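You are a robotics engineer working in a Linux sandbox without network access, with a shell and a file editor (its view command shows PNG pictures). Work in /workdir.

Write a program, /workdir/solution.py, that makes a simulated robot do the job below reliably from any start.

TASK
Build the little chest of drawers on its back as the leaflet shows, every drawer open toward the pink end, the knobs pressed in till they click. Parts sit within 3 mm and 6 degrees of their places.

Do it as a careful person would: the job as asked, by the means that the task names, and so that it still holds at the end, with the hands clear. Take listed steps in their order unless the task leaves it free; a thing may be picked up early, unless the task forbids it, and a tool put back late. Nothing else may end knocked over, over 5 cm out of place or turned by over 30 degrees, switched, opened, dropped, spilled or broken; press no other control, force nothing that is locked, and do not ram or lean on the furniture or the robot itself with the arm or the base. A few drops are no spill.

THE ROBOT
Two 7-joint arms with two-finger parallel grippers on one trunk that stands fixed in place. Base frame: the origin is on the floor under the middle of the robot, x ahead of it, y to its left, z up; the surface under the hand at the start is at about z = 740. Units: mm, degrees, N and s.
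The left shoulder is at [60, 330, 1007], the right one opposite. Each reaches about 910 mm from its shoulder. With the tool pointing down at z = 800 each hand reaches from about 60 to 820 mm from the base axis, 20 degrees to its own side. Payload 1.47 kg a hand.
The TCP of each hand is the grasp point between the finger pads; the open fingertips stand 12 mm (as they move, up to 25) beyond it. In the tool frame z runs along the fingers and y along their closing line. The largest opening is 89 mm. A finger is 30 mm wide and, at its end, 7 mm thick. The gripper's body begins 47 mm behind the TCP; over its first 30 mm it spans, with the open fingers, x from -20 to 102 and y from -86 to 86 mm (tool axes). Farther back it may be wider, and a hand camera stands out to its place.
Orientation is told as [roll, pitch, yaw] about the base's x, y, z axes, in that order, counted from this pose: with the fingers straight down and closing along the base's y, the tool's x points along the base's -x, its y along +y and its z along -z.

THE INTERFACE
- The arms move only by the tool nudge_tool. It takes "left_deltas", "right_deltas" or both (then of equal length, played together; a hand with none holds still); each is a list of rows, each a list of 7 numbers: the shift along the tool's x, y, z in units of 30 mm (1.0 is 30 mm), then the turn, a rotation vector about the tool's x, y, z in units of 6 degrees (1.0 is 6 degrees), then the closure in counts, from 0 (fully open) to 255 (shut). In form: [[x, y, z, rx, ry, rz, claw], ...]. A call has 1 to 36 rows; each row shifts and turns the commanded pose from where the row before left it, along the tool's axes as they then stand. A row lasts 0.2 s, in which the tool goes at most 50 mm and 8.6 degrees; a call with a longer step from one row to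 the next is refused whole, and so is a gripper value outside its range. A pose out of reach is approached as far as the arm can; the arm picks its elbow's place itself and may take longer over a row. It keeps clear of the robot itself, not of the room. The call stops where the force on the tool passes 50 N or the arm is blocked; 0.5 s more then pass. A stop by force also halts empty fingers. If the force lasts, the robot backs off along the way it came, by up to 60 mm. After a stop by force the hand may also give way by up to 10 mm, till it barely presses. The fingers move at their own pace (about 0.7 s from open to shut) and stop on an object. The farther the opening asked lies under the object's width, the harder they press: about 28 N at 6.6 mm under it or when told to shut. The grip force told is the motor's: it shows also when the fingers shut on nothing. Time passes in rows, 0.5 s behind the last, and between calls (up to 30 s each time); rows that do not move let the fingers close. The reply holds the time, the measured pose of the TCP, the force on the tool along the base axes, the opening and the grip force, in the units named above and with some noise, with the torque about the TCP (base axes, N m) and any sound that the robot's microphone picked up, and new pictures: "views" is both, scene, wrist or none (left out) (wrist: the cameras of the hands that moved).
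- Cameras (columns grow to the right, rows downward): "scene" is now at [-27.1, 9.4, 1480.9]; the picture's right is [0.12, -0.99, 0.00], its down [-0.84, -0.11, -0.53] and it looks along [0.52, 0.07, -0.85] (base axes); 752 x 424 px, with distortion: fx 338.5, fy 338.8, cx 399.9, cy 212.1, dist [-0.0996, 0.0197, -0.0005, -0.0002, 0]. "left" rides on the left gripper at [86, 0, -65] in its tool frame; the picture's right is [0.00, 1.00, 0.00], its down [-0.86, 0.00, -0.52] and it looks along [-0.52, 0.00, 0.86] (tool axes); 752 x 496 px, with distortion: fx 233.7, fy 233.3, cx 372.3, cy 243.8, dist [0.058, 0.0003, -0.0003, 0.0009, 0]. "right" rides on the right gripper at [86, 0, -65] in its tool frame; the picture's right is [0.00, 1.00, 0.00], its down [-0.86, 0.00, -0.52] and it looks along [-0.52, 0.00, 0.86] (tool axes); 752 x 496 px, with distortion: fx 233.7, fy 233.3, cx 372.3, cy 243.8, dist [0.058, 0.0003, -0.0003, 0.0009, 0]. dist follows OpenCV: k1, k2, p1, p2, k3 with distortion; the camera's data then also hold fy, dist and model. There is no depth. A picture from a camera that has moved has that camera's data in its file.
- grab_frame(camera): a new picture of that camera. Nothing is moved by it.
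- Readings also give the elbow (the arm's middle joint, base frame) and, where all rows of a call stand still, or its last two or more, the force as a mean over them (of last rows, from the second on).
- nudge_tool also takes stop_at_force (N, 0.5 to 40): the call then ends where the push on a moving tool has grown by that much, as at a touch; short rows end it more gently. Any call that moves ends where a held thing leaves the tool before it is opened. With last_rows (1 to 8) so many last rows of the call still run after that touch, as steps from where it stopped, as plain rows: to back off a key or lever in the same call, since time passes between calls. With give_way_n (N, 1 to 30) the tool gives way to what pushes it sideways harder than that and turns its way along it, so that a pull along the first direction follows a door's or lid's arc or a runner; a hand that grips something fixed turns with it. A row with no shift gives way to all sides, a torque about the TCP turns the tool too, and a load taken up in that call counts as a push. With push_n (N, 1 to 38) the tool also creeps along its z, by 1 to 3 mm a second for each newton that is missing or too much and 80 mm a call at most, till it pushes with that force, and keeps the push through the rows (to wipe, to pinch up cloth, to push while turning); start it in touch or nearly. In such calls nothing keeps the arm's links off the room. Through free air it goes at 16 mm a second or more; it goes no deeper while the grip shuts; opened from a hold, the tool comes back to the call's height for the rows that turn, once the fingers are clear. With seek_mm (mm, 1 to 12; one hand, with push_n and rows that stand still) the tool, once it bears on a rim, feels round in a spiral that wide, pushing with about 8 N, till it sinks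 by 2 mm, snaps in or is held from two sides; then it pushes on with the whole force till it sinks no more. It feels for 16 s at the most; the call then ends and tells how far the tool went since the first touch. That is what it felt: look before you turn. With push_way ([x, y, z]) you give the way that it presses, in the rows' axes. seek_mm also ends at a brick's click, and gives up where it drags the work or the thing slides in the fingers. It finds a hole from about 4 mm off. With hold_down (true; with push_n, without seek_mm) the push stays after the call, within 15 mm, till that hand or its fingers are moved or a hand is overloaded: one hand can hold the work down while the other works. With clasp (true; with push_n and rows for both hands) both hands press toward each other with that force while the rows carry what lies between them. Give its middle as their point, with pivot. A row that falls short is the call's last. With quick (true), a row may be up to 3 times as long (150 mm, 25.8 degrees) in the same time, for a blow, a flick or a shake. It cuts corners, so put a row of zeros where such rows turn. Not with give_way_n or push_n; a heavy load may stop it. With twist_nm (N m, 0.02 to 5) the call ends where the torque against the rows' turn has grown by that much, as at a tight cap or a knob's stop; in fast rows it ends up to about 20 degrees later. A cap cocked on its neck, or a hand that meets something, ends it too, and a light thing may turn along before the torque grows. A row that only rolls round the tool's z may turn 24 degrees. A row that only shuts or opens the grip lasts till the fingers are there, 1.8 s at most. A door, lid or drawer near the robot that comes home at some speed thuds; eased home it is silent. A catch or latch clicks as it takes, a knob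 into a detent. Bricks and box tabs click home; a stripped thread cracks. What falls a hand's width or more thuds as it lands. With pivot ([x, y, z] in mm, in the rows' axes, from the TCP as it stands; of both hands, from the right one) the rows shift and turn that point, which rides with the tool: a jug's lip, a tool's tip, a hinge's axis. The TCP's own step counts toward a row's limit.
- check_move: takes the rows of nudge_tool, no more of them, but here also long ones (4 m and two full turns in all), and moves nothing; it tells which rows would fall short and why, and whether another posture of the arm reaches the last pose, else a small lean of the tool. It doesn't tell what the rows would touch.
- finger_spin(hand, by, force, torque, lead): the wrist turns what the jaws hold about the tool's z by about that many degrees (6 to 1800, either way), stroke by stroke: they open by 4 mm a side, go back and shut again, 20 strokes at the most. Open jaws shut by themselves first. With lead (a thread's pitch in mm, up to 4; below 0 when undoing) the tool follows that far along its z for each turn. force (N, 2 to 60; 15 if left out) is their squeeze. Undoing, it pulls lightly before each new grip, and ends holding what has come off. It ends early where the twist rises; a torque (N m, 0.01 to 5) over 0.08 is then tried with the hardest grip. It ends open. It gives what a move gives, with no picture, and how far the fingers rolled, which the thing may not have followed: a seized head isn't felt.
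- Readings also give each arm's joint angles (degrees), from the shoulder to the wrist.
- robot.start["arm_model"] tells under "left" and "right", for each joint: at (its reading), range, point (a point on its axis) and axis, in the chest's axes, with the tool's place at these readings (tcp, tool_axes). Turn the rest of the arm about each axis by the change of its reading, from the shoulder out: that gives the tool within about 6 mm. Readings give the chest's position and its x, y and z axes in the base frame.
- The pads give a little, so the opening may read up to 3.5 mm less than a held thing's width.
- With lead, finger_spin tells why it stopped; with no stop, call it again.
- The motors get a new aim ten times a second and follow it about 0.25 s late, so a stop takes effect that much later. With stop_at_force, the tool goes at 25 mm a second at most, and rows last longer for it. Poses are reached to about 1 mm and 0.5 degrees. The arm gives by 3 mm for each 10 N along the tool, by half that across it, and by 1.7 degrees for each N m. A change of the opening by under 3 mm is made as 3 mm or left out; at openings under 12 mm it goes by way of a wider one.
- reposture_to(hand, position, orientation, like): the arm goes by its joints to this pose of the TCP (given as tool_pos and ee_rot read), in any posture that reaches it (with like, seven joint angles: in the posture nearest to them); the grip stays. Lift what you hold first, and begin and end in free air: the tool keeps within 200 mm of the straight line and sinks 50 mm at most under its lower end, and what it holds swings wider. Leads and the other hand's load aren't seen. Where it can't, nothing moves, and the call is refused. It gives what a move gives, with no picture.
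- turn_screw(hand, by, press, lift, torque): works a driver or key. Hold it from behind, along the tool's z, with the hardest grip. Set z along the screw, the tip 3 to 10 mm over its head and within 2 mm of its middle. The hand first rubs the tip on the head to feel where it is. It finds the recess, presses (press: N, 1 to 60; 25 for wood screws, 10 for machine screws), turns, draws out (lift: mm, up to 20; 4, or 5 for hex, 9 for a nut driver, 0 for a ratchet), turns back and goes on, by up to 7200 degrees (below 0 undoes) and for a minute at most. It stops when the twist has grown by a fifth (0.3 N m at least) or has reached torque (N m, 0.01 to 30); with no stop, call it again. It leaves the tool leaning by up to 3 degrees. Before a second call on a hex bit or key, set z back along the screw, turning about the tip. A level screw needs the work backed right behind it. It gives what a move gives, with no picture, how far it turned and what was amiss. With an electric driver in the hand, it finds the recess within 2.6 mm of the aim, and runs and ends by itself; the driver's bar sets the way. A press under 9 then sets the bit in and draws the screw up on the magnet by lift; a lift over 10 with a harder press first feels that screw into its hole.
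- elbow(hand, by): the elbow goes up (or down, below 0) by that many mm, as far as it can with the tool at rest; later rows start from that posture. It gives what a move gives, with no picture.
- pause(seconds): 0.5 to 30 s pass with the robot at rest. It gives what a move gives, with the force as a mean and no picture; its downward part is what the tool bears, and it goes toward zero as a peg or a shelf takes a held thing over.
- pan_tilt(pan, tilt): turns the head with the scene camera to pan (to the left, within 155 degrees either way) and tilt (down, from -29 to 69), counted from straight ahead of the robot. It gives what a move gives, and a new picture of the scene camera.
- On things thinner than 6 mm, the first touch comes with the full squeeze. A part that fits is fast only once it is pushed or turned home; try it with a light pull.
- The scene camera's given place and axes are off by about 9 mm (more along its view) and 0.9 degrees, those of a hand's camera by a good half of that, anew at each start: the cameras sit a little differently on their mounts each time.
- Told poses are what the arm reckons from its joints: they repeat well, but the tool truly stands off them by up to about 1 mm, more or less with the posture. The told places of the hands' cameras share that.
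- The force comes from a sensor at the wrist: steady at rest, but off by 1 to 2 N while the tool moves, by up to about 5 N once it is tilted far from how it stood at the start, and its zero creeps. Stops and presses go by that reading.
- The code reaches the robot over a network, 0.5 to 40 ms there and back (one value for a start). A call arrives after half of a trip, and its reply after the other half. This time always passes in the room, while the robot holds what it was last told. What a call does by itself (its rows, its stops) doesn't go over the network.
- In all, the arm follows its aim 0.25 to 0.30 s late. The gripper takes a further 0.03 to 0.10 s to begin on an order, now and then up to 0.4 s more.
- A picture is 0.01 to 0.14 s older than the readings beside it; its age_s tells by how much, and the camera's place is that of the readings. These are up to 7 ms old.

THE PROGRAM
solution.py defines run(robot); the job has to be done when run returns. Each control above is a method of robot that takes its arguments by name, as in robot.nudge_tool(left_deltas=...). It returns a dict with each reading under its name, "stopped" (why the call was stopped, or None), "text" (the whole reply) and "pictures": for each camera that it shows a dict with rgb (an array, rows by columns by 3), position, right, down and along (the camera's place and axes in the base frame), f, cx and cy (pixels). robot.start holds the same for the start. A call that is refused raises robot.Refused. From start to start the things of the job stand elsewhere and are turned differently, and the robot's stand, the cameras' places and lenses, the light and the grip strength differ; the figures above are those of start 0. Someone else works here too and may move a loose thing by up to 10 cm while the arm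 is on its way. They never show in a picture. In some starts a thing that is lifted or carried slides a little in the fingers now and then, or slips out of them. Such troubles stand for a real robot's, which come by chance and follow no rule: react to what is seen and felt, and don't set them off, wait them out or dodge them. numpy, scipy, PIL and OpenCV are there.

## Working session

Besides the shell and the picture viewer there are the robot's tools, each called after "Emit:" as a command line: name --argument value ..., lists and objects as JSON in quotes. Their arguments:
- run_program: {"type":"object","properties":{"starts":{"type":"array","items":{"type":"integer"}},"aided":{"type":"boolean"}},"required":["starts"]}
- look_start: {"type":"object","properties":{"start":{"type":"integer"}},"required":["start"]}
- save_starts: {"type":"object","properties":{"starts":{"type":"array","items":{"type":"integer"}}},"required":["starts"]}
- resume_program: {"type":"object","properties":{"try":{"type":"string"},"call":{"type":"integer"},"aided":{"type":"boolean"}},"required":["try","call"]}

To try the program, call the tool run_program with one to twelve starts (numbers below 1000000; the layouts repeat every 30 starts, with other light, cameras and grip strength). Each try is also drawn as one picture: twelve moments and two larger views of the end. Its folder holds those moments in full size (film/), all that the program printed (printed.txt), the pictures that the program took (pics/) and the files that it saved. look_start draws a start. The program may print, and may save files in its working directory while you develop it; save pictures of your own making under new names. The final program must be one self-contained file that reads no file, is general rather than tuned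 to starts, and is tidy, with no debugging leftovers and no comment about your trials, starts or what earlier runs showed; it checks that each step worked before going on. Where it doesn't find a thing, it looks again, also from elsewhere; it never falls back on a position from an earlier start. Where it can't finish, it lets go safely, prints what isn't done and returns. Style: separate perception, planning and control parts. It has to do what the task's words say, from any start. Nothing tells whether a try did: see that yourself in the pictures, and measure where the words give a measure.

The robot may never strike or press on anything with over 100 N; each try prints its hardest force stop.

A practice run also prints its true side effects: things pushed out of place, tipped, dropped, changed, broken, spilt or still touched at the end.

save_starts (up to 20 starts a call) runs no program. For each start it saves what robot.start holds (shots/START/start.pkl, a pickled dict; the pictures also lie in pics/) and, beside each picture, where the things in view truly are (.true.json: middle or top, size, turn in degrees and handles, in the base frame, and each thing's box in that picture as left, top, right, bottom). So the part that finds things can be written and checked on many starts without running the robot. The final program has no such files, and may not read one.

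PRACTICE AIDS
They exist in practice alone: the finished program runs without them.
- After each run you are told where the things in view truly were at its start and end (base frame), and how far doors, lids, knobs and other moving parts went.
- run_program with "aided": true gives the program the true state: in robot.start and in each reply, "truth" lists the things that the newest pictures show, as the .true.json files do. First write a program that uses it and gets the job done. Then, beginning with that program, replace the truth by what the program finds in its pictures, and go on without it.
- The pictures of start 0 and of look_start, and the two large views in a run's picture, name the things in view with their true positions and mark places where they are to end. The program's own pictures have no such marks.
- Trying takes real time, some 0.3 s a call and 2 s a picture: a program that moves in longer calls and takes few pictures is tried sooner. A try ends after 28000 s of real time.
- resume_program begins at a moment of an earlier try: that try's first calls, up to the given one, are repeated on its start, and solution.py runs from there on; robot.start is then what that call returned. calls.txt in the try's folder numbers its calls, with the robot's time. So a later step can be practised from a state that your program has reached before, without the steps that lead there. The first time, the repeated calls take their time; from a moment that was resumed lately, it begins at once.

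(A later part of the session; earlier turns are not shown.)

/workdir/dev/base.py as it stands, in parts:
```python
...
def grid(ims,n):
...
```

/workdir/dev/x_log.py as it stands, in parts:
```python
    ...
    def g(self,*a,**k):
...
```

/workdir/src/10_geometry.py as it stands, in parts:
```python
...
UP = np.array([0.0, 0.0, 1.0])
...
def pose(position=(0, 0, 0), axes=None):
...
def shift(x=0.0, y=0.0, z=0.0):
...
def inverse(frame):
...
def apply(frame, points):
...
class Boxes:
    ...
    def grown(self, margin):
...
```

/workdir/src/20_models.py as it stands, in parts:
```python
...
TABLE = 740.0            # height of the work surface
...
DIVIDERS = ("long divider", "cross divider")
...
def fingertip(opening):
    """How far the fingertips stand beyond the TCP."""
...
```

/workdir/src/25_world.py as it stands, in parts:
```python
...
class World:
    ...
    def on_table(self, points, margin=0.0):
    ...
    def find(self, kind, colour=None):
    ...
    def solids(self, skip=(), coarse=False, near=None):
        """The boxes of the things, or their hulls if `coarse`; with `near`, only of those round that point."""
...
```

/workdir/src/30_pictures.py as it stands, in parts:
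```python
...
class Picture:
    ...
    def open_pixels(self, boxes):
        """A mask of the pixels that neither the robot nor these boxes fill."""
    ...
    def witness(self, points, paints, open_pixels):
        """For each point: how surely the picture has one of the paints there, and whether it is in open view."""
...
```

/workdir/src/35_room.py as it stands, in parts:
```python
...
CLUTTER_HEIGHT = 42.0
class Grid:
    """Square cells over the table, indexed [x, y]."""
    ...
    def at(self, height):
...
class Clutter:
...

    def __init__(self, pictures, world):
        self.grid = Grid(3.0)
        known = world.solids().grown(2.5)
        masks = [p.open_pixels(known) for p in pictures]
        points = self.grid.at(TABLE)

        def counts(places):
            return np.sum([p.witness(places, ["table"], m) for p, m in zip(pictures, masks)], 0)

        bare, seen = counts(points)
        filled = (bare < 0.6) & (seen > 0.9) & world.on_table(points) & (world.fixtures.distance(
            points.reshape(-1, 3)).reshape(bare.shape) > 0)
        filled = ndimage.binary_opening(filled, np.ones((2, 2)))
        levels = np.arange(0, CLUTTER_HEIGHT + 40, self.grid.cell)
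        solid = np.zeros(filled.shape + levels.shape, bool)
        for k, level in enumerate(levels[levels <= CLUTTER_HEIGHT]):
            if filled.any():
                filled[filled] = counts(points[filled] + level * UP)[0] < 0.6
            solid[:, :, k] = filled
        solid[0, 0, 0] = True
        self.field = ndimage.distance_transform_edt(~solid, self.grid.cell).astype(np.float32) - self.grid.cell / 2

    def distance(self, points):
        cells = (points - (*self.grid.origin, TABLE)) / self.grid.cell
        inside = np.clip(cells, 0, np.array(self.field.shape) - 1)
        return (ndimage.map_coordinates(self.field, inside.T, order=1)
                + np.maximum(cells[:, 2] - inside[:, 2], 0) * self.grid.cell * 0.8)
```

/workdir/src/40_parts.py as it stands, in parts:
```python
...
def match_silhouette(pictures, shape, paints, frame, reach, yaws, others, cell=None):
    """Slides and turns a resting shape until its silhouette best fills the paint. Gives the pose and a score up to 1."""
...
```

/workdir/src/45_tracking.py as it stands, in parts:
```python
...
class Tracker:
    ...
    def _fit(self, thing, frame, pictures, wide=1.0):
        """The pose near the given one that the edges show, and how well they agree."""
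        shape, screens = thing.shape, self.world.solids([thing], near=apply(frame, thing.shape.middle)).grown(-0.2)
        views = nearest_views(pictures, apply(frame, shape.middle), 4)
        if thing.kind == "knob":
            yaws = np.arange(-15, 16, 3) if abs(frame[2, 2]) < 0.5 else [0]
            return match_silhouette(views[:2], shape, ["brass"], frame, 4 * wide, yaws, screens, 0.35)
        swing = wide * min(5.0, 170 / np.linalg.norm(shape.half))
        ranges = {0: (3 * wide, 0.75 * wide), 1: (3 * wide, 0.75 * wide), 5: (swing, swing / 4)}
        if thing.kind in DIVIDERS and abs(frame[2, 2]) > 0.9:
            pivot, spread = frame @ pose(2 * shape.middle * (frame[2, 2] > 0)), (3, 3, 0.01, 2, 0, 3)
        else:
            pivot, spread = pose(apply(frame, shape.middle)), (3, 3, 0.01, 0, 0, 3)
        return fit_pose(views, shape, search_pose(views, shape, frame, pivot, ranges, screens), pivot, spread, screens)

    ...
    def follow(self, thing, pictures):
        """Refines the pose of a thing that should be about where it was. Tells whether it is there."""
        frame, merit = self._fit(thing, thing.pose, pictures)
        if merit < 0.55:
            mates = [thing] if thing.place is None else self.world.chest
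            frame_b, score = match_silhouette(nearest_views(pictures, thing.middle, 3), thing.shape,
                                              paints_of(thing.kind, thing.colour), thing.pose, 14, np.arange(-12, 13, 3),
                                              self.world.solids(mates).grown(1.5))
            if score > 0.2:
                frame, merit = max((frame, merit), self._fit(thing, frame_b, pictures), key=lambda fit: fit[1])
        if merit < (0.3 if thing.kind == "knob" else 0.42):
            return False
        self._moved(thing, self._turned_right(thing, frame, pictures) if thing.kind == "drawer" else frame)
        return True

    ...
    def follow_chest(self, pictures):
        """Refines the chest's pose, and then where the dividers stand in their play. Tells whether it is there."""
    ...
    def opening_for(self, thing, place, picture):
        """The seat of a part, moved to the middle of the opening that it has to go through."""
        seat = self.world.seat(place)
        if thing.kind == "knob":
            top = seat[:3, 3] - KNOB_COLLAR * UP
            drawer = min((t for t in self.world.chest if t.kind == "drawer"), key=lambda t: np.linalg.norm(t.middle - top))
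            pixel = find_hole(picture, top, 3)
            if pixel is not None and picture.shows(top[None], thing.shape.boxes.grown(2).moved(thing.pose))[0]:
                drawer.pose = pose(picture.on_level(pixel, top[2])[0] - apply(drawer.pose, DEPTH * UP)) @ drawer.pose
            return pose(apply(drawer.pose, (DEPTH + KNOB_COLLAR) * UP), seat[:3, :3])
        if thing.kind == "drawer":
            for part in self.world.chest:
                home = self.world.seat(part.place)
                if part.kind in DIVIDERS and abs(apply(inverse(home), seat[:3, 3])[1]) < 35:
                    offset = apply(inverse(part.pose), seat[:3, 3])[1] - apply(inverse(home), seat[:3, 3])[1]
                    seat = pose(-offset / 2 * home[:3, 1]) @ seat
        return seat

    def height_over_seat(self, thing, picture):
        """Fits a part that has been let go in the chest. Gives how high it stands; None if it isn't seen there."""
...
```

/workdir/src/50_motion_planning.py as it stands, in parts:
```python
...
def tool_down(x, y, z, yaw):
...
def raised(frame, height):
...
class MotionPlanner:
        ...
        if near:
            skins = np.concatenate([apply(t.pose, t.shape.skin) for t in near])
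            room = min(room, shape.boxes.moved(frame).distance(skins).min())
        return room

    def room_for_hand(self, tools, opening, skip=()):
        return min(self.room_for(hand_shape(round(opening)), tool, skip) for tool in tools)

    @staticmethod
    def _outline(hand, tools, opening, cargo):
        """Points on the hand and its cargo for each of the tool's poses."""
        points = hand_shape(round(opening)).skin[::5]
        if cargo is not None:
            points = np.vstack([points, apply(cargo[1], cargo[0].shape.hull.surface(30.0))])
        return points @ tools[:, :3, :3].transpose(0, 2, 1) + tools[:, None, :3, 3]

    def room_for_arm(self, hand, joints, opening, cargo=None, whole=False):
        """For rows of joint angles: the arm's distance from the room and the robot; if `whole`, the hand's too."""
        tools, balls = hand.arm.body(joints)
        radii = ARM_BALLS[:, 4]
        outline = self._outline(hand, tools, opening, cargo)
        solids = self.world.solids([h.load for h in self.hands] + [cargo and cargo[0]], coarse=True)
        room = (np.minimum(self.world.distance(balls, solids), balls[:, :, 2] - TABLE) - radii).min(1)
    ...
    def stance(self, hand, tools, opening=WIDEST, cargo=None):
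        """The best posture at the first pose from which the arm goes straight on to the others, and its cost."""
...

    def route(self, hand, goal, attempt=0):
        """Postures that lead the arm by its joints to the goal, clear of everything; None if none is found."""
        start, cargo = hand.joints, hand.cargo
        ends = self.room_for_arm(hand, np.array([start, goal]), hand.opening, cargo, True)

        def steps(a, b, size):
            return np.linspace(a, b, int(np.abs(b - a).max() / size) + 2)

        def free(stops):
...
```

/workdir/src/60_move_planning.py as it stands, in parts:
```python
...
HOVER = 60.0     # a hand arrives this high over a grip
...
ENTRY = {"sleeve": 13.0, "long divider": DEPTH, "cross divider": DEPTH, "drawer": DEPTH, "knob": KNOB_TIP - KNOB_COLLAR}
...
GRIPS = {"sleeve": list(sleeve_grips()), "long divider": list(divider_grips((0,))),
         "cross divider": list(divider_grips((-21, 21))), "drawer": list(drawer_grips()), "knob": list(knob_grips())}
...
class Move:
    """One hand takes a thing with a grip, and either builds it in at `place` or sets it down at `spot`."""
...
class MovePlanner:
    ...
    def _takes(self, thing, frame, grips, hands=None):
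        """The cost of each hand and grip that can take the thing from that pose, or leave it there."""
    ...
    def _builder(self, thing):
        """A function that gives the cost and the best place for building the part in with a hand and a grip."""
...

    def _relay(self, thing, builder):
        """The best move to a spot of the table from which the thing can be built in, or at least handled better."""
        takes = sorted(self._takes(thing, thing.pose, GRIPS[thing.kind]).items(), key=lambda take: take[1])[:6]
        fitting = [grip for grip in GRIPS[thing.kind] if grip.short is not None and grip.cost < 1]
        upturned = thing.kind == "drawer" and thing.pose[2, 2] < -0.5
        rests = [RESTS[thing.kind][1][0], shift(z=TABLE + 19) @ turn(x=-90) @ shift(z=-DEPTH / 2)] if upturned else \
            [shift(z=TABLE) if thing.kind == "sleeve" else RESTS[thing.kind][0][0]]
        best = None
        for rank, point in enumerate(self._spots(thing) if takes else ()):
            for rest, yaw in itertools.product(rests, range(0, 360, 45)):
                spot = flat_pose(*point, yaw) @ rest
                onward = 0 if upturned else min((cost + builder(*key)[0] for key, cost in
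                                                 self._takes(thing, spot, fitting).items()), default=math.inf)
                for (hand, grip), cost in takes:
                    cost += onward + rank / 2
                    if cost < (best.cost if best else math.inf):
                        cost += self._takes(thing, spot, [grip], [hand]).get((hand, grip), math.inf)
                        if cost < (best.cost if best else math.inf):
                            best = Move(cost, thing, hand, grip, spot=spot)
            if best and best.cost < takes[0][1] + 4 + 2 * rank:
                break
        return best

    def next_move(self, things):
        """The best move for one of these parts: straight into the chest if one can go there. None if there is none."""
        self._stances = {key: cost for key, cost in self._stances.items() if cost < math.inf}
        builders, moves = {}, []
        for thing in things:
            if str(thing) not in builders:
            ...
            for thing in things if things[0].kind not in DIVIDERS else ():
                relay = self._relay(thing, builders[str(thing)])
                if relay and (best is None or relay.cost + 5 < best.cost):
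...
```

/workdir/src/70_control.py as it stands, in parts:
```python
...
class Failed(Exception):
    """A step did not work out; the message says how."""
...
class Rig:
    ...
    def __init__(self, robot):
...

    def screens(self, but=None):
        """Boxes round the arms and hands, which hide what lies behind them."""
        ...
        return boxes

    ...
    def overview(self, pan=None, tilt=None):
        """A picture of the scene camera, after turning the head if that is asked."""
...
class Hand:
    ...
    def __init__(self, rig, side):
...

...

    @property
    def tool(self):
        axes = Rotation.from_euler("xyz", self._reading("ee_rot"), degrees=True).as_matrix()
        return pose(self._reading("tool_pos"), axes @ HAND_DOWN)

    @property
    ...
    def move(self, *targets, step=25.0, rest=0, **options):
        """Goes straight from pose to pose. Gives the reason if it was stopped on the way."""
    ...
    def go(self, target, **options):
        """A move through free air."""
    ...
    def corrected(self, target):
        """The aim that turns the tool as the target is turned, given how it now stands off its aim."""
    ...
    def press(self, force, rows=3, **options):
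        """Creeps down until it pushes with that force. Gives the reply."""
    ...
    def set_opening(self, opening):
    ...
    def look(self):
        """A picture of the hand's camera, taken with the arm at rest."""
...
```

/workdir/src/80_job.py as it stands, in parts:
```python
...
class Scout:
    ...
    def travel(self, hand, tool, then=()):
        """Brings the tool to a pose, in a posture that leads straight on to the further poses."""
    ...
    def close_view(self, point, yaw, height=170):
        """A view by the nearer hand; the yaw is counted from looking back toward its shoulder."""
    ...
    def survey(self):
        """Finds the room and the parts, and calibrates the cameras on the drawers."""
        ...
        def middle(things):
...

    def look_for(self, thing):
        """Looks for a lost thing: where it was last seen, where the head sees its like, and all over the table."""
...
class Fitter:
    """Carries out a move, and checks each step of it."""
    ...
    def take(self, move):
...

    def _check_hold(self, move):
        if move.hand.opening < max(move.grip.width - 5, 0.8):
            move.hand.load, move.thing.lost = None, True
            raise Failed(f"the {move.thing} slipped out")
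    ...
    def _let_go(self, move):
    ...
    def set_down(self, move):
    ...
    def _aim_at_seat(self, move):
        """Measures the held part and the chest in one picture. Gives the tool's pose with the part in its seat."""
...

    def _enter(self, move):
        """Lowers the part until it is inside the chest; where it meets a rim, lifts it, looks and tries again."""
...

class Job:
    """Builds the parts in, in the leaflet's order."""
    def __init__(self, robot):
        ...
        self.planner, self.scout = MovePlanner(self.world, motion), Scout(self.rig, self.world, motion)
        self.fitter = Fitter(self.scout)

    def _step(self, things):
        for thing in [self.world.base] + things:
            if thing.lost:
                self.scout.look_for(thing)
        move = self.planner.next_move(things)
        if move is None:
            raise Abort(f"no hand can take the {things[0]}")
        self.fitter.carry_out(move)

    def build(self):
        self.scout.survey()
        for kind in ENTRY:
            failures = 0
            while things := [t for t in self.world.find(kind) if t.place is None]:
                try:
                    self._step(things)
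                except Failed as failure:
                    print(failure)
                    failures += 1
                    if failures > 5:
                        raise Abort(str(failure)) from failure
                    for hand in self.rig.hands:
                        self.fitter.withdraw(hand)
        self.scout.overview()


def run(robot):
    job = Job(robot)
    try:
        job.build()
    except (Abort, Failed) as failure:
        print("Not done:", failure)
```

```bash
cd /workdir && cut -c1-190 runs/009_start2/dev.txt
```

```text
  29   50s cpu   5 p-1  calibrated 28 [array([  1.03,  -4.03, -10.73,  -0.64,  -0.5 ,   0.25]), array([ 0.96, -2.5 , -1.54, -0.3 ,  0.2 ,  0.2 ]), array([-2.5 ,  1.09, -2.67, -0.13, -0.18, -
  29   50s cpu   6 p-1  follow pink drawer True m0.68 d0.1/2.9 terr [ 0.4  -0.01 -0.  ] -0.3
  29   50s cpu   6 p-1  follow pink drawer True m0.78 d0.4/176.5 terr [ 0.79  0.22 -0.  ] -0.5
  29   50s cpu   6 p-1  follow teal drawer True m0.84 d0.3/3.6 terr [-0.37  0.18 -0.  ] -0.9
  29   50s cpu   6 p-1  follow teal drawer True m0.66 d0.4/179.3 terr [-0.21 -1.2  -0.  ] -0.1
  29   50s cpu   6 p-1  follow back True m0.64 d5.9/0.9 terr [ 4.03  0.93 -0.01] 0.1
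  29   50s cpu   7 p-1  follow sleeve True m0.60 d9.6/1.3 terr [0.34 0.4  0.  ] -0.7
  29   50s cpu   8 p-1  seek white drawer True [523.93 -84.45 770.  ] up[0. 0. 1.] terr [-0.07 -0.45 -0.  ] -0.7
  29   50s cpu   9 p-1  seek white drawer True [412.41  -1.36 770.  ] up[0. 0. 1.] terr [ 0.41  0.64 -0.  ] -0.7
  29   50s cpu  10 p-1  calibrated 44 [array([  0.9 ,  -4.31, -10.4 ,  -0.7 ,  -0.46,   0.25]), array([ 0.91, -2.9 , -1.83, -0.4 ,  0.19,  0.23]), array([-2.74,  0.64, -2.23, -0.15, -0.16, -
  29   50s cpu  12 p-1  follow long divider True m0.48 d2.2/2.2 terr [2.5  0.75 0.03] 2.0
  29   50s cpu  12 p-1  follow cross divider True m0.61 d0.8/1.0 terr [ 2.83 -0.13  0.  ] -1.0
  29   50s cpu  12 p-1  follow cross divider True m0.58 d1.9/0.5 terr [ 0.76 -0.18  0.01] -0.0
  29   50s cpu  13 p-1  seek knob True [613.57 -76.65 747.  ] up[1. 0. 0.] terr [ 0.57 -0.65  0.  ] 0.0
  29   50s cpu  14 p-1  seek knob True [ 765.7  -151.64  747.  ] up[1. 0. 0.] terr [ 0.7  -2.64  0.  ] 2.0
  29   50s cpu  14 p-1  seek knob True [ 643.93 -204.9   747.  ] up[1. 0. 0.] terr [-0.07  0.1   0.  ] 3.0
  29   50s cpu  15 p-1  seek knob True [724.82 -64.36 747.  ] up[1. 0. 0.] terr [-0.18 -1.36  0.  ] 91.0
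  29   50s cpu  16 p-1  seek knob True [ 795.02 -197.13  747.  ] up[1. 0. 0.] terr [ 30.02 -48.13   0.  ] 122.0
  29   50s cpu  17 p-1  seek knob True [ 714.67 -216.39  747.  ] up[1. 0. 0.] terr [-0.33 -0.39  0.  ] 0.0
  29   50s cpu  21 p-1  PLAN sleeve [506.34 391.4  770.  ] left g12 c0.0 place [0. 0.] 0
  33   77s cpu  21 p-1    at left [546. 339. 860.] q[ -2.  11.   1. 122.   0.  47.  36.]
  35   79s cpu  21 p-1  follow sleeve True m0.71 d0.5/0.1 terr [ 0.19 -0.09  0.  ] -0.5
  37   81s cpu  21 p-1  follow sleeve True m0.71 d0.1/0.0 terr [0.18 0.01 0.  ] -0.5
  39   84s cpu  21 p-1    guard 4 free err[ 0.08  0.23 -0.08 -0.26  0.18 -0.2 ] F[0.1 0.  0.3]
  40   86s cpu  21 p-1    shut 5.2
  43   90s cpu  21 p-1    at left [571.  96. 856.] q[ 26.  24.  -1. 104.   1.  52.  41.]
  44   91s cpu  21 p-1  held sleeve m0.73 d[ 0.01 -0.44 -0.25 -0.5  -0.18  0.11] terr [0.01 0.87 0.45] -0.1
  44   91s cpu  21 p-1  follow back True m0.95 d3.6/0.1 terr [ 0.56 -0.18 -0.01] 0.2
  46   93s cpu  21 p-1  held sleeve m0.70 d[ 0.28  0.25 -0.25 -0.14 -0.   -0.05] terr [0.45 0.63 0.15] -0.6
  46   93s cpu  21 p-1  follow back True m0.88 d0.2/0.1 terr [ 0.4  -0.05 -0.01] 0.3
  48   96s cpu  21 p-1    guard 3 free err[-0.56  0.06  0.41 -0.09  0.14 -0.17] F[ 0.3 -0.2 -0.5]
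  49   97s cpu  21 p-1    guard 4 free err[-0.26 -0.04 -0.79 -0.09  0.14 -0.17] F[ 0.2 -0.1 -0.7]
  50   98s cpu  21 p-1    guard 8 free err[ 0.24 -0.34  2.21 -0.09  0.14 -0.17] F[-0.5  0.5  4.6]
  54  103s cpu  22 p-1  follow sleeve True m0.73 d0.5/0.4 terr [ 0.76  0.55 -0.01] -0.1
  54  103s cpu  22 p-1  height sleeve -1.1705301390328486
  54  103s cpu  22 p-1  PLAN long divider [641.5  350.75 776.03] left g0 c0.6 place [0. 0.] 90
  56  108s cpu  22 p-1    at left [641. 351. 873.] q[ -3.  26.   1.  98.  -0.  55. -90.]
  58  109s cpu  22 p-1  follow long divider True m0.98 d3.2/2.6 terr [ 0.32 -0.26  0.04] -0.2
  60  111s cpu  22 p-1  follow long divider True m0.99 d0.4/0.4 terr [ 0.49 -0.12  0.04] -0.1
  62  114s cpu  22 p-1    guard 4 free err[ 0.    0.29 -0.41 -0.24  0.18 -0.19] F[ 0.3 -0.1  0.3]
  63  115s cpu  22 p-1    shut 2.8
  66  120s cpu  22 p-1    at left [549. 158. 910.] q[ 20.  12.  -1. 111.   1.  56. -54.]
  67  121s cpu  22 p-1  held long divider m1.00 d[ 0.33 -0.29  0.18 -0.09 -0.14  0.14] terr [ 0.74  0.04 -0.03] -0.1
  67  121s cpu  22 p-1  follow sleeve True m0.92 d0.4/0.1 terr [ 0.8   0.12 -0.01] -0.2
  69  123s cpu  22 p-1  held long divider m1.00 d[-0.07 -0.02  0.04 -0.04 -0.16  0.03] terr [0.92 0.16 0.02] -0.2
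  69  123s cpu  23 p-1  follow sleeve True m0.87 d0.2/0.1 terr [ 0.97  0.18 -0.01] -0.2
  71  126s cpu  23 p-1    guard 3 free err[-0.14 -0.09  0.04  0.12  0.36  0.09] F[0.3 0.  0.3]
  72  130s cpu  23 p-1    guard 4 free err[ 0.26 -0.09 -0.76  0.15  0.27  0.1 ] F[ 0.2 -0.2  0.2]
  73  131s cpu  23 p-1    guard 8 free err[ 0.76 -0.39  1.24  0.03  0.34  0.09] F[-1.4  0.6  4.5]
  77  136s cpu  23 p-1  follow sleeve True m0.92 d0.4/0.0 terr [ 0.21  0.53 -0.02] -0.2
  77  136s cpu  23 p-1  height long divider 0.0279841941187442
  77  136s cpu  24 p-1  PLAN cross divider [714.83 349.87 776.  ] left g0 c0.5 place [ 0.  21.5] 180
  78  139s cpu  24 p-1    at left [715. 329. 873.] q[  0.  42.  -1.  72.   0.  66. -91.]
  80  140s cpu  24 p-1  follow cross divider True m0.91 d2.1/0.7 terr [ 0.89 -0.09  0.02] -0.4
  82  142s cpu  24 p-1  follow cross divider True m0.81 d0.6/0.2 terr [1.17 0.36 0.01] -0.3
  84  145s cpu  24 p-1    guard 4 free err[ 0.28  0.25 -0.38 -0.1   0.07 -0.13] F[ 0.2 -0.2  0.3]
  85  147s cpu  24 p-1    shut 3.2
  89  154s cpu  24 p-1    at left [563. 184. 910.] q[ 17.  14.  -0. 110.   0.  57.  33.]
  90  154s cpu  24 p-1  held cross divider m0.96 d[ 0.57 -0.05  0.02 -0.09 -0.02  0.02] terr [ 0.33 -0.19 -0.15] -0.0
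  90  154s cpu  24 p-1  follow sleeve True m0.89 d0.7/0.0 terr [-0.34  0.18 -0.02] -0.2
  92  157s cpu  24 p-1  held cross divider m0.99 d[ 0.02 -0.13 -0.   -0.04 -0.19 -0.13] terr [ 0.34 -0.4   0.02] 0.0
  92  157s cpu  24 p-1  follow sleeve True m0.89 d0.4/0.0 terr [ 0.04  0.35 -0.02] -0.2
  94  160s cpu  24 p-1    guard 3 stop err[ 0.46 -0.31  3.23  0.19 -0.   -0.15] F[ 0.  -0.1  0.2]
  96  161s cpu  24 p-1  held cross divider m0.97 d[ 0.56  0.04  0.01 -0.05  0.01 -0.02] terr [0.69 0.   0.13] 0.5
  96  161s cpu  24 p-1  follow sleeve True m0.92 d0.2/0.0 terr [-0.14  0.44 -0.02] -0.2
  98  164s cpu  24 p-1    guard 3 free err[ 0.09 -0.38  0.42 -0.05 -0.17  0.08] F[0.2 0.  0.3]
  99  168s cpu  24 p-1    guard 4 free err[ 0.09  0.22 -0.28 -0.05 -0.17  0.08] F[0.2 0.  0.3]
 100  170s cpu  24 p-1    guard 8 free err[ 0.79  0.02  1.42 -0.14  0.12  0.08] F[0.6 0.2 3.1]
 104  174s cpu  25 p-1  follow sleeve True m0.91 d0.4/0.0 terr [ 0.02  0.03 -0.03] -0.2
 104  174s cpu  25 p-1  height cross divider -0.25067270642603035
 104  174s cpu  25 p-1  PLAN cross divider [676.76 349.82 776.01] left g0 c0.5 place [  0.  -21.5] 180
 106  178s cpu  25 p-1    at left [677. 329. 873.] q[ -0.  34.   0.  86.   0.  61. -90.]
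 108  180s cpu  25 p-1  follow cross divider True m1.00 d0.5/0.6 terr [ 0.5  -0.12  0.01] -0.3
 110  182s cpu  25 p-1  follow cross divider True m0.88 d0.3/0.3 terr [ 0.49 -0.32  0.01] -0.2
 112  185s cpu  25 p-1    guard 4 free err[ 0.53  0.42 -0.28 -0.19 -0.32  0.12] F[ 0.1 -0.4  0.4]
 113  186s cpu  25 p-1    shut 2.8
 117  193s cpu  25 p-1    at left [575. 142. 910.] q[ 22.  18.  -1. 104.   0.  58.  37.]
 118  194s cpu  25 p-1  held cross divider m0.99 d[ 0.17 -0.06  0.02 -0.12 -0.4  -0.02] terr [0.53 0.24 0.09] -0.4
 118  194s cpu  25 p-1  follow sleeve True m0.93 d0.1/0.0 terr [ 0.13 -0.05 -0.03] -0.3
 120  196s cpu  25 p-1  held cross divider m1.00 d[ 0.09 -0.01 -0.   -0.06 -0.14  0.02] terr [0.42 0.21 0.2 ] -0.4
 120  196s cpu  25 p-1  follow sleeve True m0.85 d0.1/0.0 terr [ 0.15  0.09 -0.03] -0.2
 122  199s cpu  25 p-1    guard 3 free err[ 0.19 -0.29  0.52 -0.08 -0.1  -0.26] F[0.3 0.  0.2]
 123  204s cpu  25 p-1    guard 4 free err[ 0.59 -0.09 -0.48 -0.08 -0.1  -0.26] F[ 0.4 -0.4  0.4]
 124  205s cpu  25 p-1    guard 8 free err[ 0.99  0.01  1.72 -0.17  0.19 -0.26] F[ 0.3 -0.2  3.1]
 128  209s cpu  26 p-1  follow sleeve True m0.77 d0.4/0.2 terr [ 0.53  0.1  -0.03] -0.4
 128  209s cpu  26 p-1  height cross divider -0.2965826640116802
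 128  209s cpu  38 p-1  PLAN white drawer [523.79 -84.55 770.  ] left g0 c0.0 place [-29.5   0. ] 0
 129  223s cpu  38 p-1    at left [524. -85. 867.] q[41. 35.  1. 85. -1. 60.  0.]
 131  225s cpu  39 p-1  follow white drawer True m0.88 d0.5/0.3 terr [ 0.11 -0.14 -0.  ] -0.5
 133  228s cpu  39 p-1  follow white drawer False m0.08 d0.0/0.0 terr [ 37.11 -93.14  -0.  ] 3.5
 133  228s cpu  39 p-1  FAILED the white drawer is not where it was
 137  237s cpu  40 p-1  seek white drawer True [488.04   8.31 770.  ] up[0. 0. 1.] terr [ 1.04 -0.69  0.  ] -0.8
 145  253s cpu  40 p-1  follow white drawer True m0.88 d0.8/0.1 terr [ 0.3  -0.42  0.  ] -0.7
 145  253s cpu  43 p-1  PLAN pink drawer [567.34  10.98 770.  ] right g6 c0.0 place [-29.5 -43. ] 0
 147  261s cpu  43 p-1    at right [567.  11. 867.] q[  33.   33.    1.   88.   -1.   59. -112.]
 149  262s cpu  43 p-1  follow pink drawer True m0.93 d0.7/0.3 terr [ 0.02 -0.64 -0.  ] -0.6
 151  265s cpu  43 p-1  follow pink drawer True m0.90 d0.4/0.2 terr [ 0.38 -0.74 -0.  ] -0.4
 153  268s cpu  43 p-1    guard 4 free err[ 0.02 -0.26 -0.73 -0.03  0.14 -0.18] F[ 0.1 -0.1  0.4]
 154  269s cpu  43 p-1    shut 53.2
 157  274s cpu  43 p-1    at right [534. 107. 909.] q[ 44.  38.  -1.  74.   1.  69. -64.]
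 158  275s cpu  43 p-1  held pink drawer m0.88 d[-0.39 -0.15  0.26 -0.07  0.37  0.05] terr [ 0.31 -0.93  0.04] -0.4
 158  275s cpu  43 p-1  follow sleeve True m0.89 d1.2/0.1 terr [ 1.09 -0.95 -0.03] -0.3
 160  277s cpu  44 p-1  held pink drawer m0.90 d[-0.01  0.06 -0.08 -0.03  0.22  0.06] terr [ 0.29 -1.45 -0.18] -0.4
 160  277s cpu  44 p-1  follow sleeve True m0.85 d0.4/0.0 terr [ 1.21 -0.62 -0.03] -0.3
 162  280s cpu  44 p-1    guard 3 free err[-0.34 -0.04  0.16 -0.18 -0.24 -0.11] F[0.3 0.  0.2]
 163  283s cpu  44 p-1    guard 4 free err[-0.24 -0.14 -0.04 -0.18 -0.24 -0.11] F[ 0.3 -0.3  0.3]
 164  284s cpu  44 p-1    guard 8 free err[-0.44 -0.44  0.26 -0.18 -0.24 -0.11] F[ 0.  -0.2  0.1]
 168  288s cpu  44 p-1  follow sleeve True m0.85 d0.2/0.0 terr [ 1.14 -0.82 -0.03] -0.3
 168  288s cpu  44 p-1  height pink drawer -1.3538119147012821
 168  288s cpu  46 p-1  PLAN white drawer [487.3    8.58 770.  ] left g0 c0.0 place [-29.5   0. ] 0
 170  296s cpu  46 p-1    at left [487.   9. 867.] q[ 38.  18.  -1. 110.   0.  51.  -9.]
 172  297s cpu  46 p-1  follow white drawer True m0.88 d0.1/0.0 terr [ 0.4  -0.35  0.  ] -0.7
 174  300s cpu  46 p-1  follow white drawer True m0.77 d0.1/0.0 terr [ 0.35 -0.44 -0.  ] -0.7
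 176  302s cpu  46 p-1    guard 4 free err[-0.15 -0.06 -1.03  0.07 -0.07 -0.02] F[ 0.3 -0.9  0.4]
 177  304s cpu  46 p-1    shut 53.2
 180  309s cpu  46 p-1    at left [522. 148. 909.] q[ 24.   9.  -3. 116.   0.  55. -52.]
 181  310s cpu  46 p-1  held white drawer m0.63 d[ 0.39  0.36  0.03 -0.19 -0.36  0.08] terr [-0.16 -1.   -0.23] -0.5
 181  310s cpu  47 p-1  follow sleeve True m0.87 d0.9/0.0 terr [ 0.52 -0.14 -0.03] -0.3
 183  312s cpu  47 p-1  held white drawer m0.72 d[ 0.57  0.35 -0.22  0.05 -0.14  0.03] terr [-0.56 -1.23  0.39] -0.5
 183  312s cpu  47 p-1  follow sleeve True m0.87 d0.1/0.0 terr [ 0.47 -0.02 -0.03] -0.2
 185  315s cpu  47 p-1    guard 3 free err[ 0.25  0.5  -0.27 -0.06 -0.3   0.02] F[ 0.4 -0.8  0.1]
 186  318s cpu  47 p-1    guard 4 stop err[-0.15  0.2   7.33 -0.15 -0.02  0.01] F[ 0.7 -0.8  0.7]
 187  319s cpu  47 p-1    guard 8 stop err[ 0.05 -0.6   7.03  0.17 -0.02  0.11] F[ 0.  -0.9  0.9]
 188  321s cpu  47 p-1    guard 12 stop err[ 0.45 -0.3   7.03  0.17 -0.02  0.11] F[ 0.3 -0.8  1.3]
 188  321s cpu  47 p-1  FAILED the white drawer is stuck 28 mm over its seat
 188  321s cpu  47 p-1  END ['pink drawer', 'teal drawer', 'teal drawer', 'white drawer', 'white drawer', 'knob', 'knob', 'knob', 'knob', 'knob', 'knob']
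```

```bash
cd /workdir && echo "Picture.__init__=_logged" >> dev/x_common.py && python3 - <<'EOF'
s=open('/workdir/src/80_job.py').read()
a=s.index('    def _enter(self');b=s.index('class Job:')
s=s[:a]+'''    def _line_up(self, move, tool):
        """Brings the part to just over the chest, in line with its seat. Gives the tool's pose with the part seated."""
        hand, entry = move.hand, ENTRY[move.thing.kind]
        hand.go(raised(tool, entry + 5), step=10, rest=1)
        tool = hand.corrected(self._aim_at_seat(move))
        hand.go(raised(tool, entry + 2), rest=1)
        return tool

    def _slide_in(self, move, tool):
        """Lowers the part into its seat. Where it meets a rim, it is lifted and lined up anew."""
        hand, entry, short = move.hand, ENTRY[move.thing.kind], move.grip.short

        def height():
            return hand.tool[2, 3] - tool[2, 3]

        outward = self.world.seat(move.place)[:3, :2] * np.where(move.place[:2, 3] < 0, -1, 1)
        dodges = [(0, 0), (0, 0), (1, 0), (0, 1), (0, -1), (-1, 0), (1, 1), (-1, -1), (1, -1), (-1, 1)]
        for dodge in dodges:
            tool = pose(outward @ dodge * 0.5) @ self._line_up(move, tool)
            hand.move(raised(tool, entry - 4), step=1, stop_at_force=3)
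            if height() < entry - 3:
                break
        else:
            raise Failed(f"the {move.thing} does not go in")
        for dodge in dodges[1:]:
            aim = pose(outward @ dodge * 0.8) @ tool
            if any(dodge):
                hand.go(raised(aim, height() + 3))
            if not hand.move(raised(aim, short + 4), step=3, stop_at_force=5):
                hand.move(raised(aim, short or -1.5), step=1.5, stop_at_force=6)
            if height() < short + 1.5:
                return
        raise Failed(f"the {move.thing} is stuck {height():.0f} mm over its seat")

    def _click_in(self, move, tool):
        """Feels the knob's peg into its hole and presses on it. Tells whether it clicked."""
        hand = move.hand
        for reach in (3, 3, 4, 5):
            tool = self._line_up(move, tool)
            self.sounds.clear()
            hand.move(raised(tool, -1), step=1, stop_at_force=3)
            hand.press(15, seek_mm=reach)
            inside = hand.tool[2, 3] - tool[2, 3] < 3.5
            if inside and not self.scout.rig.clicked:
                hand.press(26, rows=8)
            if inside or self.scout.rig.clicked:
                return self.scout.rig.clicked
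            hand.go(raised(hand.aim, 5))
        raise Failed("the knob does not find its hole")

    def press_home(self, thing, force):
        """Presses on a built-in part with the shut fingertips. Gives how high over its seat it then stands."""
        tops = [g.tool @ shift(z=fingertip(g.width)) for g in GRIPS[thing.kind][:1]]
        local = apply(tops[0], (0, 0, 0)) * (thing.kind != "knob")
        top = apply(self.world.seat(thing.place), (*local[:2], thing.shape.skin[:, 2].max()))
        hand, tool = self.scout.motion.toucher(top)
        self.scout.travel(hand, raised(tool, HOVER), [tool])
        hand.set_opening(0)
        hand.go(raised(tool, 35 if thing.kind != "knob" else 10), step=10)
        hand.move(raised(tool, -1), step=2, stop_at_force=4)
        self.sounds.clear()
        hand.press(force, rows=12)
        hand.press(2, rows=6)
        height = hand.tool[2, 3] - tool[2, 3]
        hand.go(raised(hand.aim, HOVER))
        return height

    def build_in(self, move):
        thing, hand = move.thing, move.hand
        tool = self.world.seat(move.place) @ inverse(hand.grip)
        self.scout.travel(hand, raised(tool, ENTRY[thing.kind] + 40), [raised(tool, move.grip.short)])
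        tool = self._aim_at_seat(move)
        home = self._click_in(move, tool) if thing.kind == "knob" else self._slide_in(move, tool)
        self._check_hold(move)
        self._let_go(move)
        thing.place, thing.pose = move.place, self.world.seat(move.place)
        hand.go(raised(hand.aim, 25), step=8)
        hand.go(raised(hand.aim, 45))
        picture = hand.look()
        self.tracker.follow_chest([picture])
        if thing.kind != "knob":
            height = self.tracker.height_over_seat(thing, picture)
            home = height is not None and height < 2
        if not home and self.press_home(thing, 37 if thing.kind == "knob" else 10) > 2 and not self.scout.rig.clicked:
            raise Failed(f"the {thing} is not home")

    def carry_out(self, move):
        if move.hand.load is None:
            self.take(move)
        if move.place is None:
            self.set_down(move)
        else:
            self.build_in(move)

    def withdraw(self, move):
        """After a failure: raises the hand, with the part if it still holds that."""
        hand = move.hand
        if hand.load is not None:
            hand.set_opening(0)
            if not self._holds(move):
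                hand.load, move.thing.lost = None, True
        elif hand.claw > 250 and hand.opening > 0.8:
            hand.set_opening(hand.opening + 9)
        height = max(TABLE + 150 - hand.tool[2, 3], 0)
        hand.move(raised(hand.aim, min(height, 20)), step=5)
        hand.move(raised(hand.aim, max(height - 20, 0)), step=15)


class Abort(Exception):
    pass


'''+s[b:]
s=s.replace('''    def _check_hold(self, move):
        if move.hand.opening < max(move.grip.width - 5, 0.8):
''','''    @staticmethod
    def _holds(move):
        return move.hand.opening > max(move.grip.width - 5, 0.8)

    def _check_hold(self, move):
        if not self._holds(move):
''')
a=s.index('    def _step(self');b=s.index('def run(')
s=s[:a]+'''    def _step(self, things):
        for thing in [self.world.base] + things:
            if thing.lost:
                self.scout.look_for(thing)
        if self.move is not None and self.move.hand.load is not None:
            self.move = self.planner.onward(self.move)
        else:
            self.move = self.planner.next_move(things)
        if self.move is None:
            raise Abort(f"no hand can take the {things[0]}")
        self.fitter.carry_out(self.move)

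    def build(self):
        self.scout.survey()
        for kind in ENTRY:
            failures = 0
            if kind == "knob":
                self.scout.survey_knobs()
            while things := [t for t in self.world.find(kind) if t.place is None]:
                try:
                    self._step(things)
                except Failed as failure:
                    print(failure)
                    failures += 1
                    if failures > 6:
                        raise Abort(str(failure)) from failure
                    if self.move:
                        self.fitter.withdraw(self.move)
        self.scout.overview()


'''+s[b:]
s=s.replace('''        self.fitter = Fitter(self.scout)
''','''        self.fitter, self.move = Fitter(self.scout), None
''')
s=s.replace('''    def look_for(self''','''    def survey_knobs(self):
        """Looks closely at the knobs and at what lies round them."""
        knobs, pictures = [t for t in self.world.find("knob") if not t.lost], []
        for yaw in (60, -60):
            looked = []
            for knob in sorted(knobs, key=lambda t: t.middle[1] * yaw):
                if all(np.linalg.norm(knob.middle - point) > 90 for point in looked):
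                    looked.append(np.mean([t.middle for t in knobs if np.linalg.norm(t.middle - knob.middle) < 120], 0))
                    pictures += self.close_view(looked[-1], yaw, 100)
        for knob in knobs:
            knob.lost = not self.tracker.follow(knob, pictures)
        self.world.clutter.add(pictures, self.world)

    def look_for(self''')
open('/workdir/src/80_job.py','w').write(s)

s=open('/workdir/src/70_control.py').read()
s=s.replace('''    def screens(self''','''    @property
    def clicked(self):
        return any("snap" in sound or "click" in sound for sound in self.sounds)

    def screens(self''')
open('/workdir/src/70_control.py','w').write(s)

s=open('/workdir/src/50_motion_planning.py').read()
s=s.replace('''    def route(''','''    def toucher(self, point):
        """The hand and the tool's pose for touching a point from above with the shut fingertips."""
        tools = [tool_down(*point, yaw) @ shift(z=-fingertip(0)) for yaw in range(0, 360, 30)]
        return min(itertools.product(self.hands, tools), key=lambda option: self.stance(
            option[0], [raised(option[1], 60), option[1]], 0)[1] + max(20 - self.room_for_hand([raised(option[1], 20)], 0), 0))

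    def route(''')
open('/workdir/src/50_motion_planning.py','w').write(s)

s=open('/workdir/src/60_move_planning.py').read()
s=s.replace('''    def _relay(self, thing, builder):
        """The best move to a spot of the table from which the thing can be built in, or at least handled better."""
        takes = sorted(self._takes(thing, thing.pose, GRIPS[thing.kind]).items(), key=lambda take: take[1])[:6]
''','''    def _relay(self, thing, builder, takes):
        """The best move to a spot of the table from which the thing can be built in, or at least handled better."""
        takes = sorted(takes.items(), key=lambda take: take[1])[:6]
''')
s=s.replace("relay = self._relay(thing, builders[str(thing)])","relay = self._relay(thing, builders[str(thing)], self._takes(thing, thing.pose, GRIPS[thing.kind]))")
s+='''
    def onward(self, move):
        """The best move for a part that is still in the hand."""
        thing, hand, grip = move.thing, move.hand, move.grip
        builder = self._builder(thing)
        cost, place = (math.inf, None) if grip.short is None else builder(hand, grip)
        if cost < math.inf or thing.kind in DIVIDERS:
            return Move(cost, thing, hand, grip, place=place)
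        return self._relay(thing, builder, {(hand, grip): 0})
'''
open('/workdir/src/60_move_planning.py','w').write(s)

s=open('/workdir/src/35_room.py').read()
a=s.index('    def __init__(self, pictures, world):');b=s.index('    def distance(self, points):')
s=s[:a]+'''    def __init__(self, pictures, world):
        self.grid, self.views = Grid(2.0), []
        self.add(pictures, world)

    def add(self, pictures, world):
        """Takes in more pictures; they have to show the things where the world now has them."""
        known = world.solids().grown(2.5)
        self.views += [(p, p.open_pixels(known)) for p in pictures]
        points = self.grid.at(TABLE)

        def counts(places):
            return np.sum([p.witness(places, ["table"], mask) for p, mask in self.views], 0)

        bare, seen = counts(points)
        filled = (bare < 0.6) & (seen > 0.9) & world.on_table(points) & (world.fixtures.distance(
            points.reshape(-1, 3)).reshape(bare.shape) > 0)
        filled = ndimage.binary_opening(filled, np.ones((3, 3)))
        levels = np.arange(0, CLUTTER_HEIGHT + 30, self.grid.cell)
        solid = np.zeros(filled.shape + levels.shape, bool)
        for k, level in enumerate(levels[levels <= CLUTTER_HEIGHT]):
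            if filled.any():
                filled[filled] = counts(points[filled] + level * UP)[0] < 0.6
            solid[:, :, k] = filled
        solid[0, 0, 0] = True
        self.field = ndimage.distance_transform_edt(~solid, self.grid.cell).astype(np.float32) - self.grid.cell / 2

'''+s[b:]
open('/workdir/src/35_room.py','w').write(s)

s=open('/workdir/src/45_tracking.py').read()
s=s.replace('''            yaws = np.arange(-15, 16, 3) if abs(frame[2, 2]) < 0.5 else [0]
            return match_silhouette(views[:2], shape, ["brass"], frame, 4 * wide, yaws, screens, 0.35)
''','''            lying = abs(frame[2, 2]) < 0.5
            frame, _ = match_silhouette(views[:2], shape, ["brass"], frame, 6 * wide, range(0, 360 * lying + 1, 12), screens, 0.6)
            return match_silhouette(views[:2], shape, ["brass"], frame, 2, np.arange(-10, 11, 2) * lying, screens, 0.3)
''')
s=s.replace("        if merit < 0.55:\n            mates","        if merit < 0.75 and thing.kind != \"knob\":\n            mates")
s=s.replace('''                    seat = pose(-offset / 2 * home[:3, 1]) @ seat
''','''                    seat = pose(-offset / 2 * home[:3, 1]) @ seat
            seat = seat @ shift(x=math.copysign(0.2, place[0, 3]))
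''')
open('/workdir/src/45_tracking.py','w').write(s)
EOF
cat > dev/sum.sh <<'EOF'
#!/bin/bash
# summary of a run number: failures, sounds, end
for d in /workdir/runs/$1_start*; do echo "== $(basename $d)"; grep -E "FAILED|END|Traceback|Error|REFUSED|PLAN none|spot|HEARD.*thud|STOP" $d/dev.txt | grep -v "sank and bears" | cut -c1-${2:-170}; done
EOF
chmod +x dev/sum.sh; ./build.sh dev/x_common.py dev/x_log.py
```

```text
2217 solution.py
```

Emit:
run_program --starts '[2,3,4]' --aided true

```text
start 2: the program ran to its end; ended at 582 s after 383 calls; force stops 0; side effects: chest drawer is still touched; picture: runs/010_start2/film.png
truly, at the start (base frame, mm): gold chest back middle [548.0, 158.0, 748.0], turned 17.0 degrees; blue chest sleeve middle [506.0, 391.0, 770.0], turned -142.0 degrees; two-slot divider middle [639.0, 350.0, 776.0], turned -90.0 degrees; one-slot divider middle [676.0, 350.0, 776.0], turned -90.0 degrees; one-slot divider middle [712.0, 350.0, 776.0], turned -90.0 degrees; pink little drawer middle [411.0, 109.0, 770.0], turned -63.0 degrees; pink little drawer middle [567.0, 11.0, 770.0], turned 57.0 degrees; white little drawer middle [412.0, -2.0, 770.0], turned -179.0 degrees; white little drawer middle [524.0, -84.0, 770.0], turned 49.0 degrees; teal little drawer middle [476.0, -208.0, 770.0], turned 96.0 degrees; teal little drawer middle [576.0, -165.0, 770.0], turned -73.0 degrees; drawer knob middle [613.0, -76.0, 747.0], turned 45.0 degrees; drawer knob middle [765.0, -149.0, 747.0], turned -47.0 degrees; drawer knob middle [725.0, -63.0, 747.0], turned 20.0 degrees; drawer knob middle [795.0, -195.0, 747.0], turned 70.0 degrees; drawer knob middle [715.0, -216.0, 747.0], turned -120.0 degrees
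truly, at the end (base frame, mm): gold chest back middle [548.0, 152.0, 748.0], turned 17.0 degrees; blue chest sleeve middle [547.0, 152.0, 773.0], turned 17.0 degrees; two-slot divider middle [547.0, 152.0, 773.0], turned -73.0 degrees; one-slot divider middle [554.0, 132.0, 773.0], turned 17.0 degrees; one-slot divider middle [541.0, 172.0, 773.0], turned -163.0 degrees; pink little drawer middle [532.0, 101.0, 773.0], turned 17.0 degrees; pink little drawer middle [588.0, 119.0, 773.0], turned 17.0 degrees; white little drawer middle [412.0, -2.0, 770.0], turned -179.0 degrees; white little drawer middle [290.0, 320.0, 1053.0], turned 0.0 degrees; teal little drawer middle [476.0, -208.0, 770.0], turned 96.0 degrees; teal little drawer middle [576.0, -165.0, 770.0], turned -73.0 degrees; drawer knob middle [613.0, -76.0, 747.0], turned 45.0 degrees; drawer knob middle [765.0, -149.0, 747.0], turned -47.0 degrees; drawer knob middle [725.0, -63.0, 747.0], turned 20.0 degrees; drawer knob middle [795.0, -195.0, 747.0], turned 70.0 degrees; drawer knob middle [715.0, -216.0, 747.0], turned -120.0 degrees
the white drawer is stuck 27 mm over its seat
the white drawer is stuck 26 mm over its seat
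the white drawer is stuck 26 mm over its seat
the chest is not where it was
the sleeve was not found
the sleeve was not found
the sleeve was not found
Not done: the sleeve was not found

start 3: the program ran to its end; ended at 582 s after 365 calls; force stops 0; side effects: none; picture: runs/010_start3/film.png
truly, at the start (base frame, mm): gold chest back middle [508.0, 102.0, 748.0], turned -98.0 degrees; blue chest sleeve middle [393.0, 272.0, 770.0], turned 80.0 degrees; two-slot divider middle [539.0, 300.0, 776.0], turned -90.0 degrees; one-slot divider middle [576.0, 300.0, 776.0], turned -90.0 degrees; one-slot divider middle [612.0, 300.0, 776.0], turned -90.0 degrees; pink little drawer middle [363.0, -14.0, 770.0], turned -88.0 degrees; pink little drawer middle [464.0, -27.0, 770.0], turned -66.0 degrees; white little drawer middle [391.0, -89.0, 770.0], turned 5.0 degrees; white little drawer middle [476.0, -132.0, 770.0], turned -76.0 degrees; teal little drawer middle [303.0, -146.0, 770.0], turned -103.0 degrees; teal little drawer middle [410.0, -168.0, 770.0], turned -91.0 degrees; drawer knob middle [709.0, -242.0, 747.0], turned -48.0 degrees; drawer knob middle [552.0, -19.0, 747.0], turned -88.0 degrees; drawer knob middle [552.0, 204.0, 747.0], turned -10.0 degrees; drawer knob middle [463.0, -237.0, 747.0], turned -28.0 degrees; drawer knob middle [649.0, 28.0, 747.0], turned -68.0 degrees
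truly, at the end (base frame, mm): gold chest back middle [510.0, 104.0, 748.0], turned -97.0 degrees; blue chest sleeve middle [510.0, 103.0, 773.0], turned 83.0 degrees; two-slot divider middle [510.0, 103.0, 773.0], turned -7.0 degrees; one-slot divider middle [489.0, 106.0, 773.0], turned 83.0 degrees; one-slot divider middle [532.0, 101.0, 773.0], turned -97.0 degrees; pink little drawer middle [550.0, 68.0, 773.0], turned 83.0 degrees; pink little drawer middle [557.0, 126.0, 773.0], turned 83.0 degrees; white little drawer middle [507.0, 74.0, 773.0], turned 83.0 degrees; white little drawer middle [514.0, 133.0, 773.0], turned 83.0 degrees; teal little drawer middle [377.0, 15.0, 759.0], turned -171.0 degrees; teal little drawer middle [463.0, 80.0, 773.0], turned 83.0 degrees; drawer knob middle [709.0, -242.0, 747.0], turned -48.0 degrees; drawer knob middle [552.0, -19.0, 747.0], turned -88.0 degrees; drawer knob middle [552.0, 204.0, 747.0], turned -10.0 degrees; drawer knob middle [463.0, -237.0, 747.0], turned -28.0 degrees; drawer knob middle [649.0, 28.0, 747.0], turned -68.0 degrees
the left hand was stopped: stopped in row 5 (left hand): the held thing left the tool; the commanded pose is now the measured one
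the pink drawer is stuck 28 mm over its seat
the teal drawer lies otherwise than thought
the right arm was stopped on its way: stopped (right hand): the held thing left the tool; the commanded pose is now the measured one
Not done: no hand can take the teal drawer

start 4: the program ran to its end; ended at 503 s after 348 calls; force stops 0; side effects: chest drawer is still touched; picture: runs/010_start4/film.png
truly, at the start (base frame, mm): gold chest back middle [512.0, 169.0, 748.0], turned 99.0 degrees; blue chest sleeve middle [428.0, 375.0, 770.0], turned -110.0 degrees; two-slot divider middle [589.0, 350.0, 776.0], turned -90.0 degrees; one-slot divider middle [626.0, 350.0, 776.0], turned -90.0 degrees; one-slot divider middle [662.0, 350.0, 776.0], turned -90.0 degrees; pink little drawer middle [409.0, 2.0, 770.0], turned -100.0 degrees; pink little drawer middle [520.0, -1.0, 770.0], turned -86.0 degrees; white little drawer middle [435.0, -73.0, 770.0], turned -90.0 degrees; white little drawer middle [500.0, -92.0, 770.0], turned -92.0 degrees; teal little drawer middle [437.0, -179.0, 770.0], turned 31.0 degrees; teal little drawer middle [550.0, -193.0, 770.0], turned 26.0 degrees; drawer knob middle [612.0, -68.0, 747.0], turned 156.0 degrees; drawer knob middle [645.0, 91.0, 747.0], turned -95.0 degrees; drawer knob middle [709.0, -151.0, 747.0], turned 41.0 degrees; drawer knob middle [723.0, -108.0, 747.0], turned 106.0 degrees; drawer knob middle [695.0, -57.0, 747.0], turned -107.0 degrees
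truly, at the end (base frame, mm): gold chest back middle [517.0, 166.0, 748.0], turned 99.0 degrees; blue chest sleeve middle [517.0, 165.0, 773.0], turned -81.0 degrees; two-slot divider middle [517.0, 165.0, 773.0], turned 10.0 degrees; one-slot divider middle [538.0, 169.0, 773.0], turned -81.0 degrees; one-slot divider middle [495.0, 161.0, 773.0], turned 99.0 degrees; pink little drawer middle [409.0, 2.0, 770.0], turned -100.0 degrees; pink little drawer middle [520.0, -1.0, 770.0], turned -86.0 degrees; white little drawer middle [435.0, -73.0, 770.0], turned -90.0 degrees; white little drawer middle [500.0, -92.0, 770.0], turned -92.0 degrees; teal little drawer middle [470.0, 187.0, 800.0], turned 100.0 degrees; teal little drawer middle [480.0, 130.0, 773.0], turned 99.0 degrees; drawer knob middle [612.0, -68.0, 747.0], turned 156.0 degrees; drawer knob middle [645.0, 91.0, 747.0], turned -95.0 degrees; leaflet middle [825.0, 178.0, 873.0], turned -88.0 degrees
the teal drawer is stuck 27 mm over its seat
the teal drawer is stuck 26 mm over its seat
the teal drawer is stuck 26 mm over its seat
the teal drawer is stuck 26 mm over its seat
the teal drawer is stuck 27 mm over its seat
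the teal drawer is stuck 27 mm over its seat
the teal drawer is stuck 28 mm over its seat
Not done: the teal drawer is stuck 28 mm over its seat
```

```bash
cd /workdir; dev/sum.sh 010
```

```text
== 010_start2
 203  329s cpu  46 p47  FAILED the white drawer is stuck 27 mm over its seat
 229  358s cpu  47 p49  FAILED the white drawer is stuck 26 mm over its seat
 255  388s cpu  48 p51  FAILED the white drawer is stuck 26 mm over its seat
 290  430s cpu  50 p60  FAILED the chest is not where it was
 321  478s cpu  52 p72  FAILED the sleeve was not found
 352  532s cpu  57 p84  FAILED the sleeve was not found
 383  582s cpu  59 p96  FAILED the sleeve was not found
 383  582s cpu  59 p96  END ['teal drawer', 'teal drawer', 'white drawer', 'white drawer', 'knob', 'knob', 'knob', 'knob', 'knob', 'knob']
== 010_start3
 139  243s cpu  46 p36  STOP nudge_tool stopped in row 5 (left hand): the held thing left the tool; the commanded pose is now the measured one
 139  243s cpu  46 p36  FAILED the left hand was stopped: stopped in row 5 (left hand): the held thing left the tool; the commanded pose is now the measured one
 220  361s cpu  56 p48  FAILED the pink drawer is stuck 28 mm over its seat
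 297  474s cpu  62 p62  FAILED the teal drawer lies otherwise than thought
 351  562s cpu  66 p69  HEARD ['thud']
 351  562s cpu  66 p69  STOP reposture_to stopped (right hand): the held thing left the tool; the commanded pose is now the measured one
 351  562s cpu  66 p69  FAILED the right arm was stopped on its way: stopped (right hand): the held thing left the tool; the commanded pose is now the measured one
 365  582s cpu  76 p72  PLAN none
 365  582s cpu  76 p72  END ['teal drawer', 'knob', 'knob', 'knob', 'knob', 'knob', 'knob']
== 010_start4
 192  322s cpu  47 p42  FAILED the teal drawer is stuck 27 mm over its seat
 218  352s cpu  48 p44  FAILED the teal drawer is stuck 26 mm over its seat
 244  382s cpu  49 p46  FAILED the teal drawer is stuck 26 mm over its seat
 270  412s cpu  50 p48  FAILED the teal drawer is stuck 26 mm over its seat
 296  442s cpu  51 p50  FAILED the teal drawer is stuck 27 mm over its seat
 322  471s cpu  52 p52  FAILED the teal drawer is stuck 27 mm over its seat
 348  503s cpu  53 p54  FAILED the teal drawer is stuck 28 mm over its seat
 348  503s cpu  53 p54  END ['pink drawer', 'pink drawer', 'teal drawer', 'white drawer', 'white drawer', 'knob', 'knob', 'knob', 'knob', 'knob', 'knob']
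```

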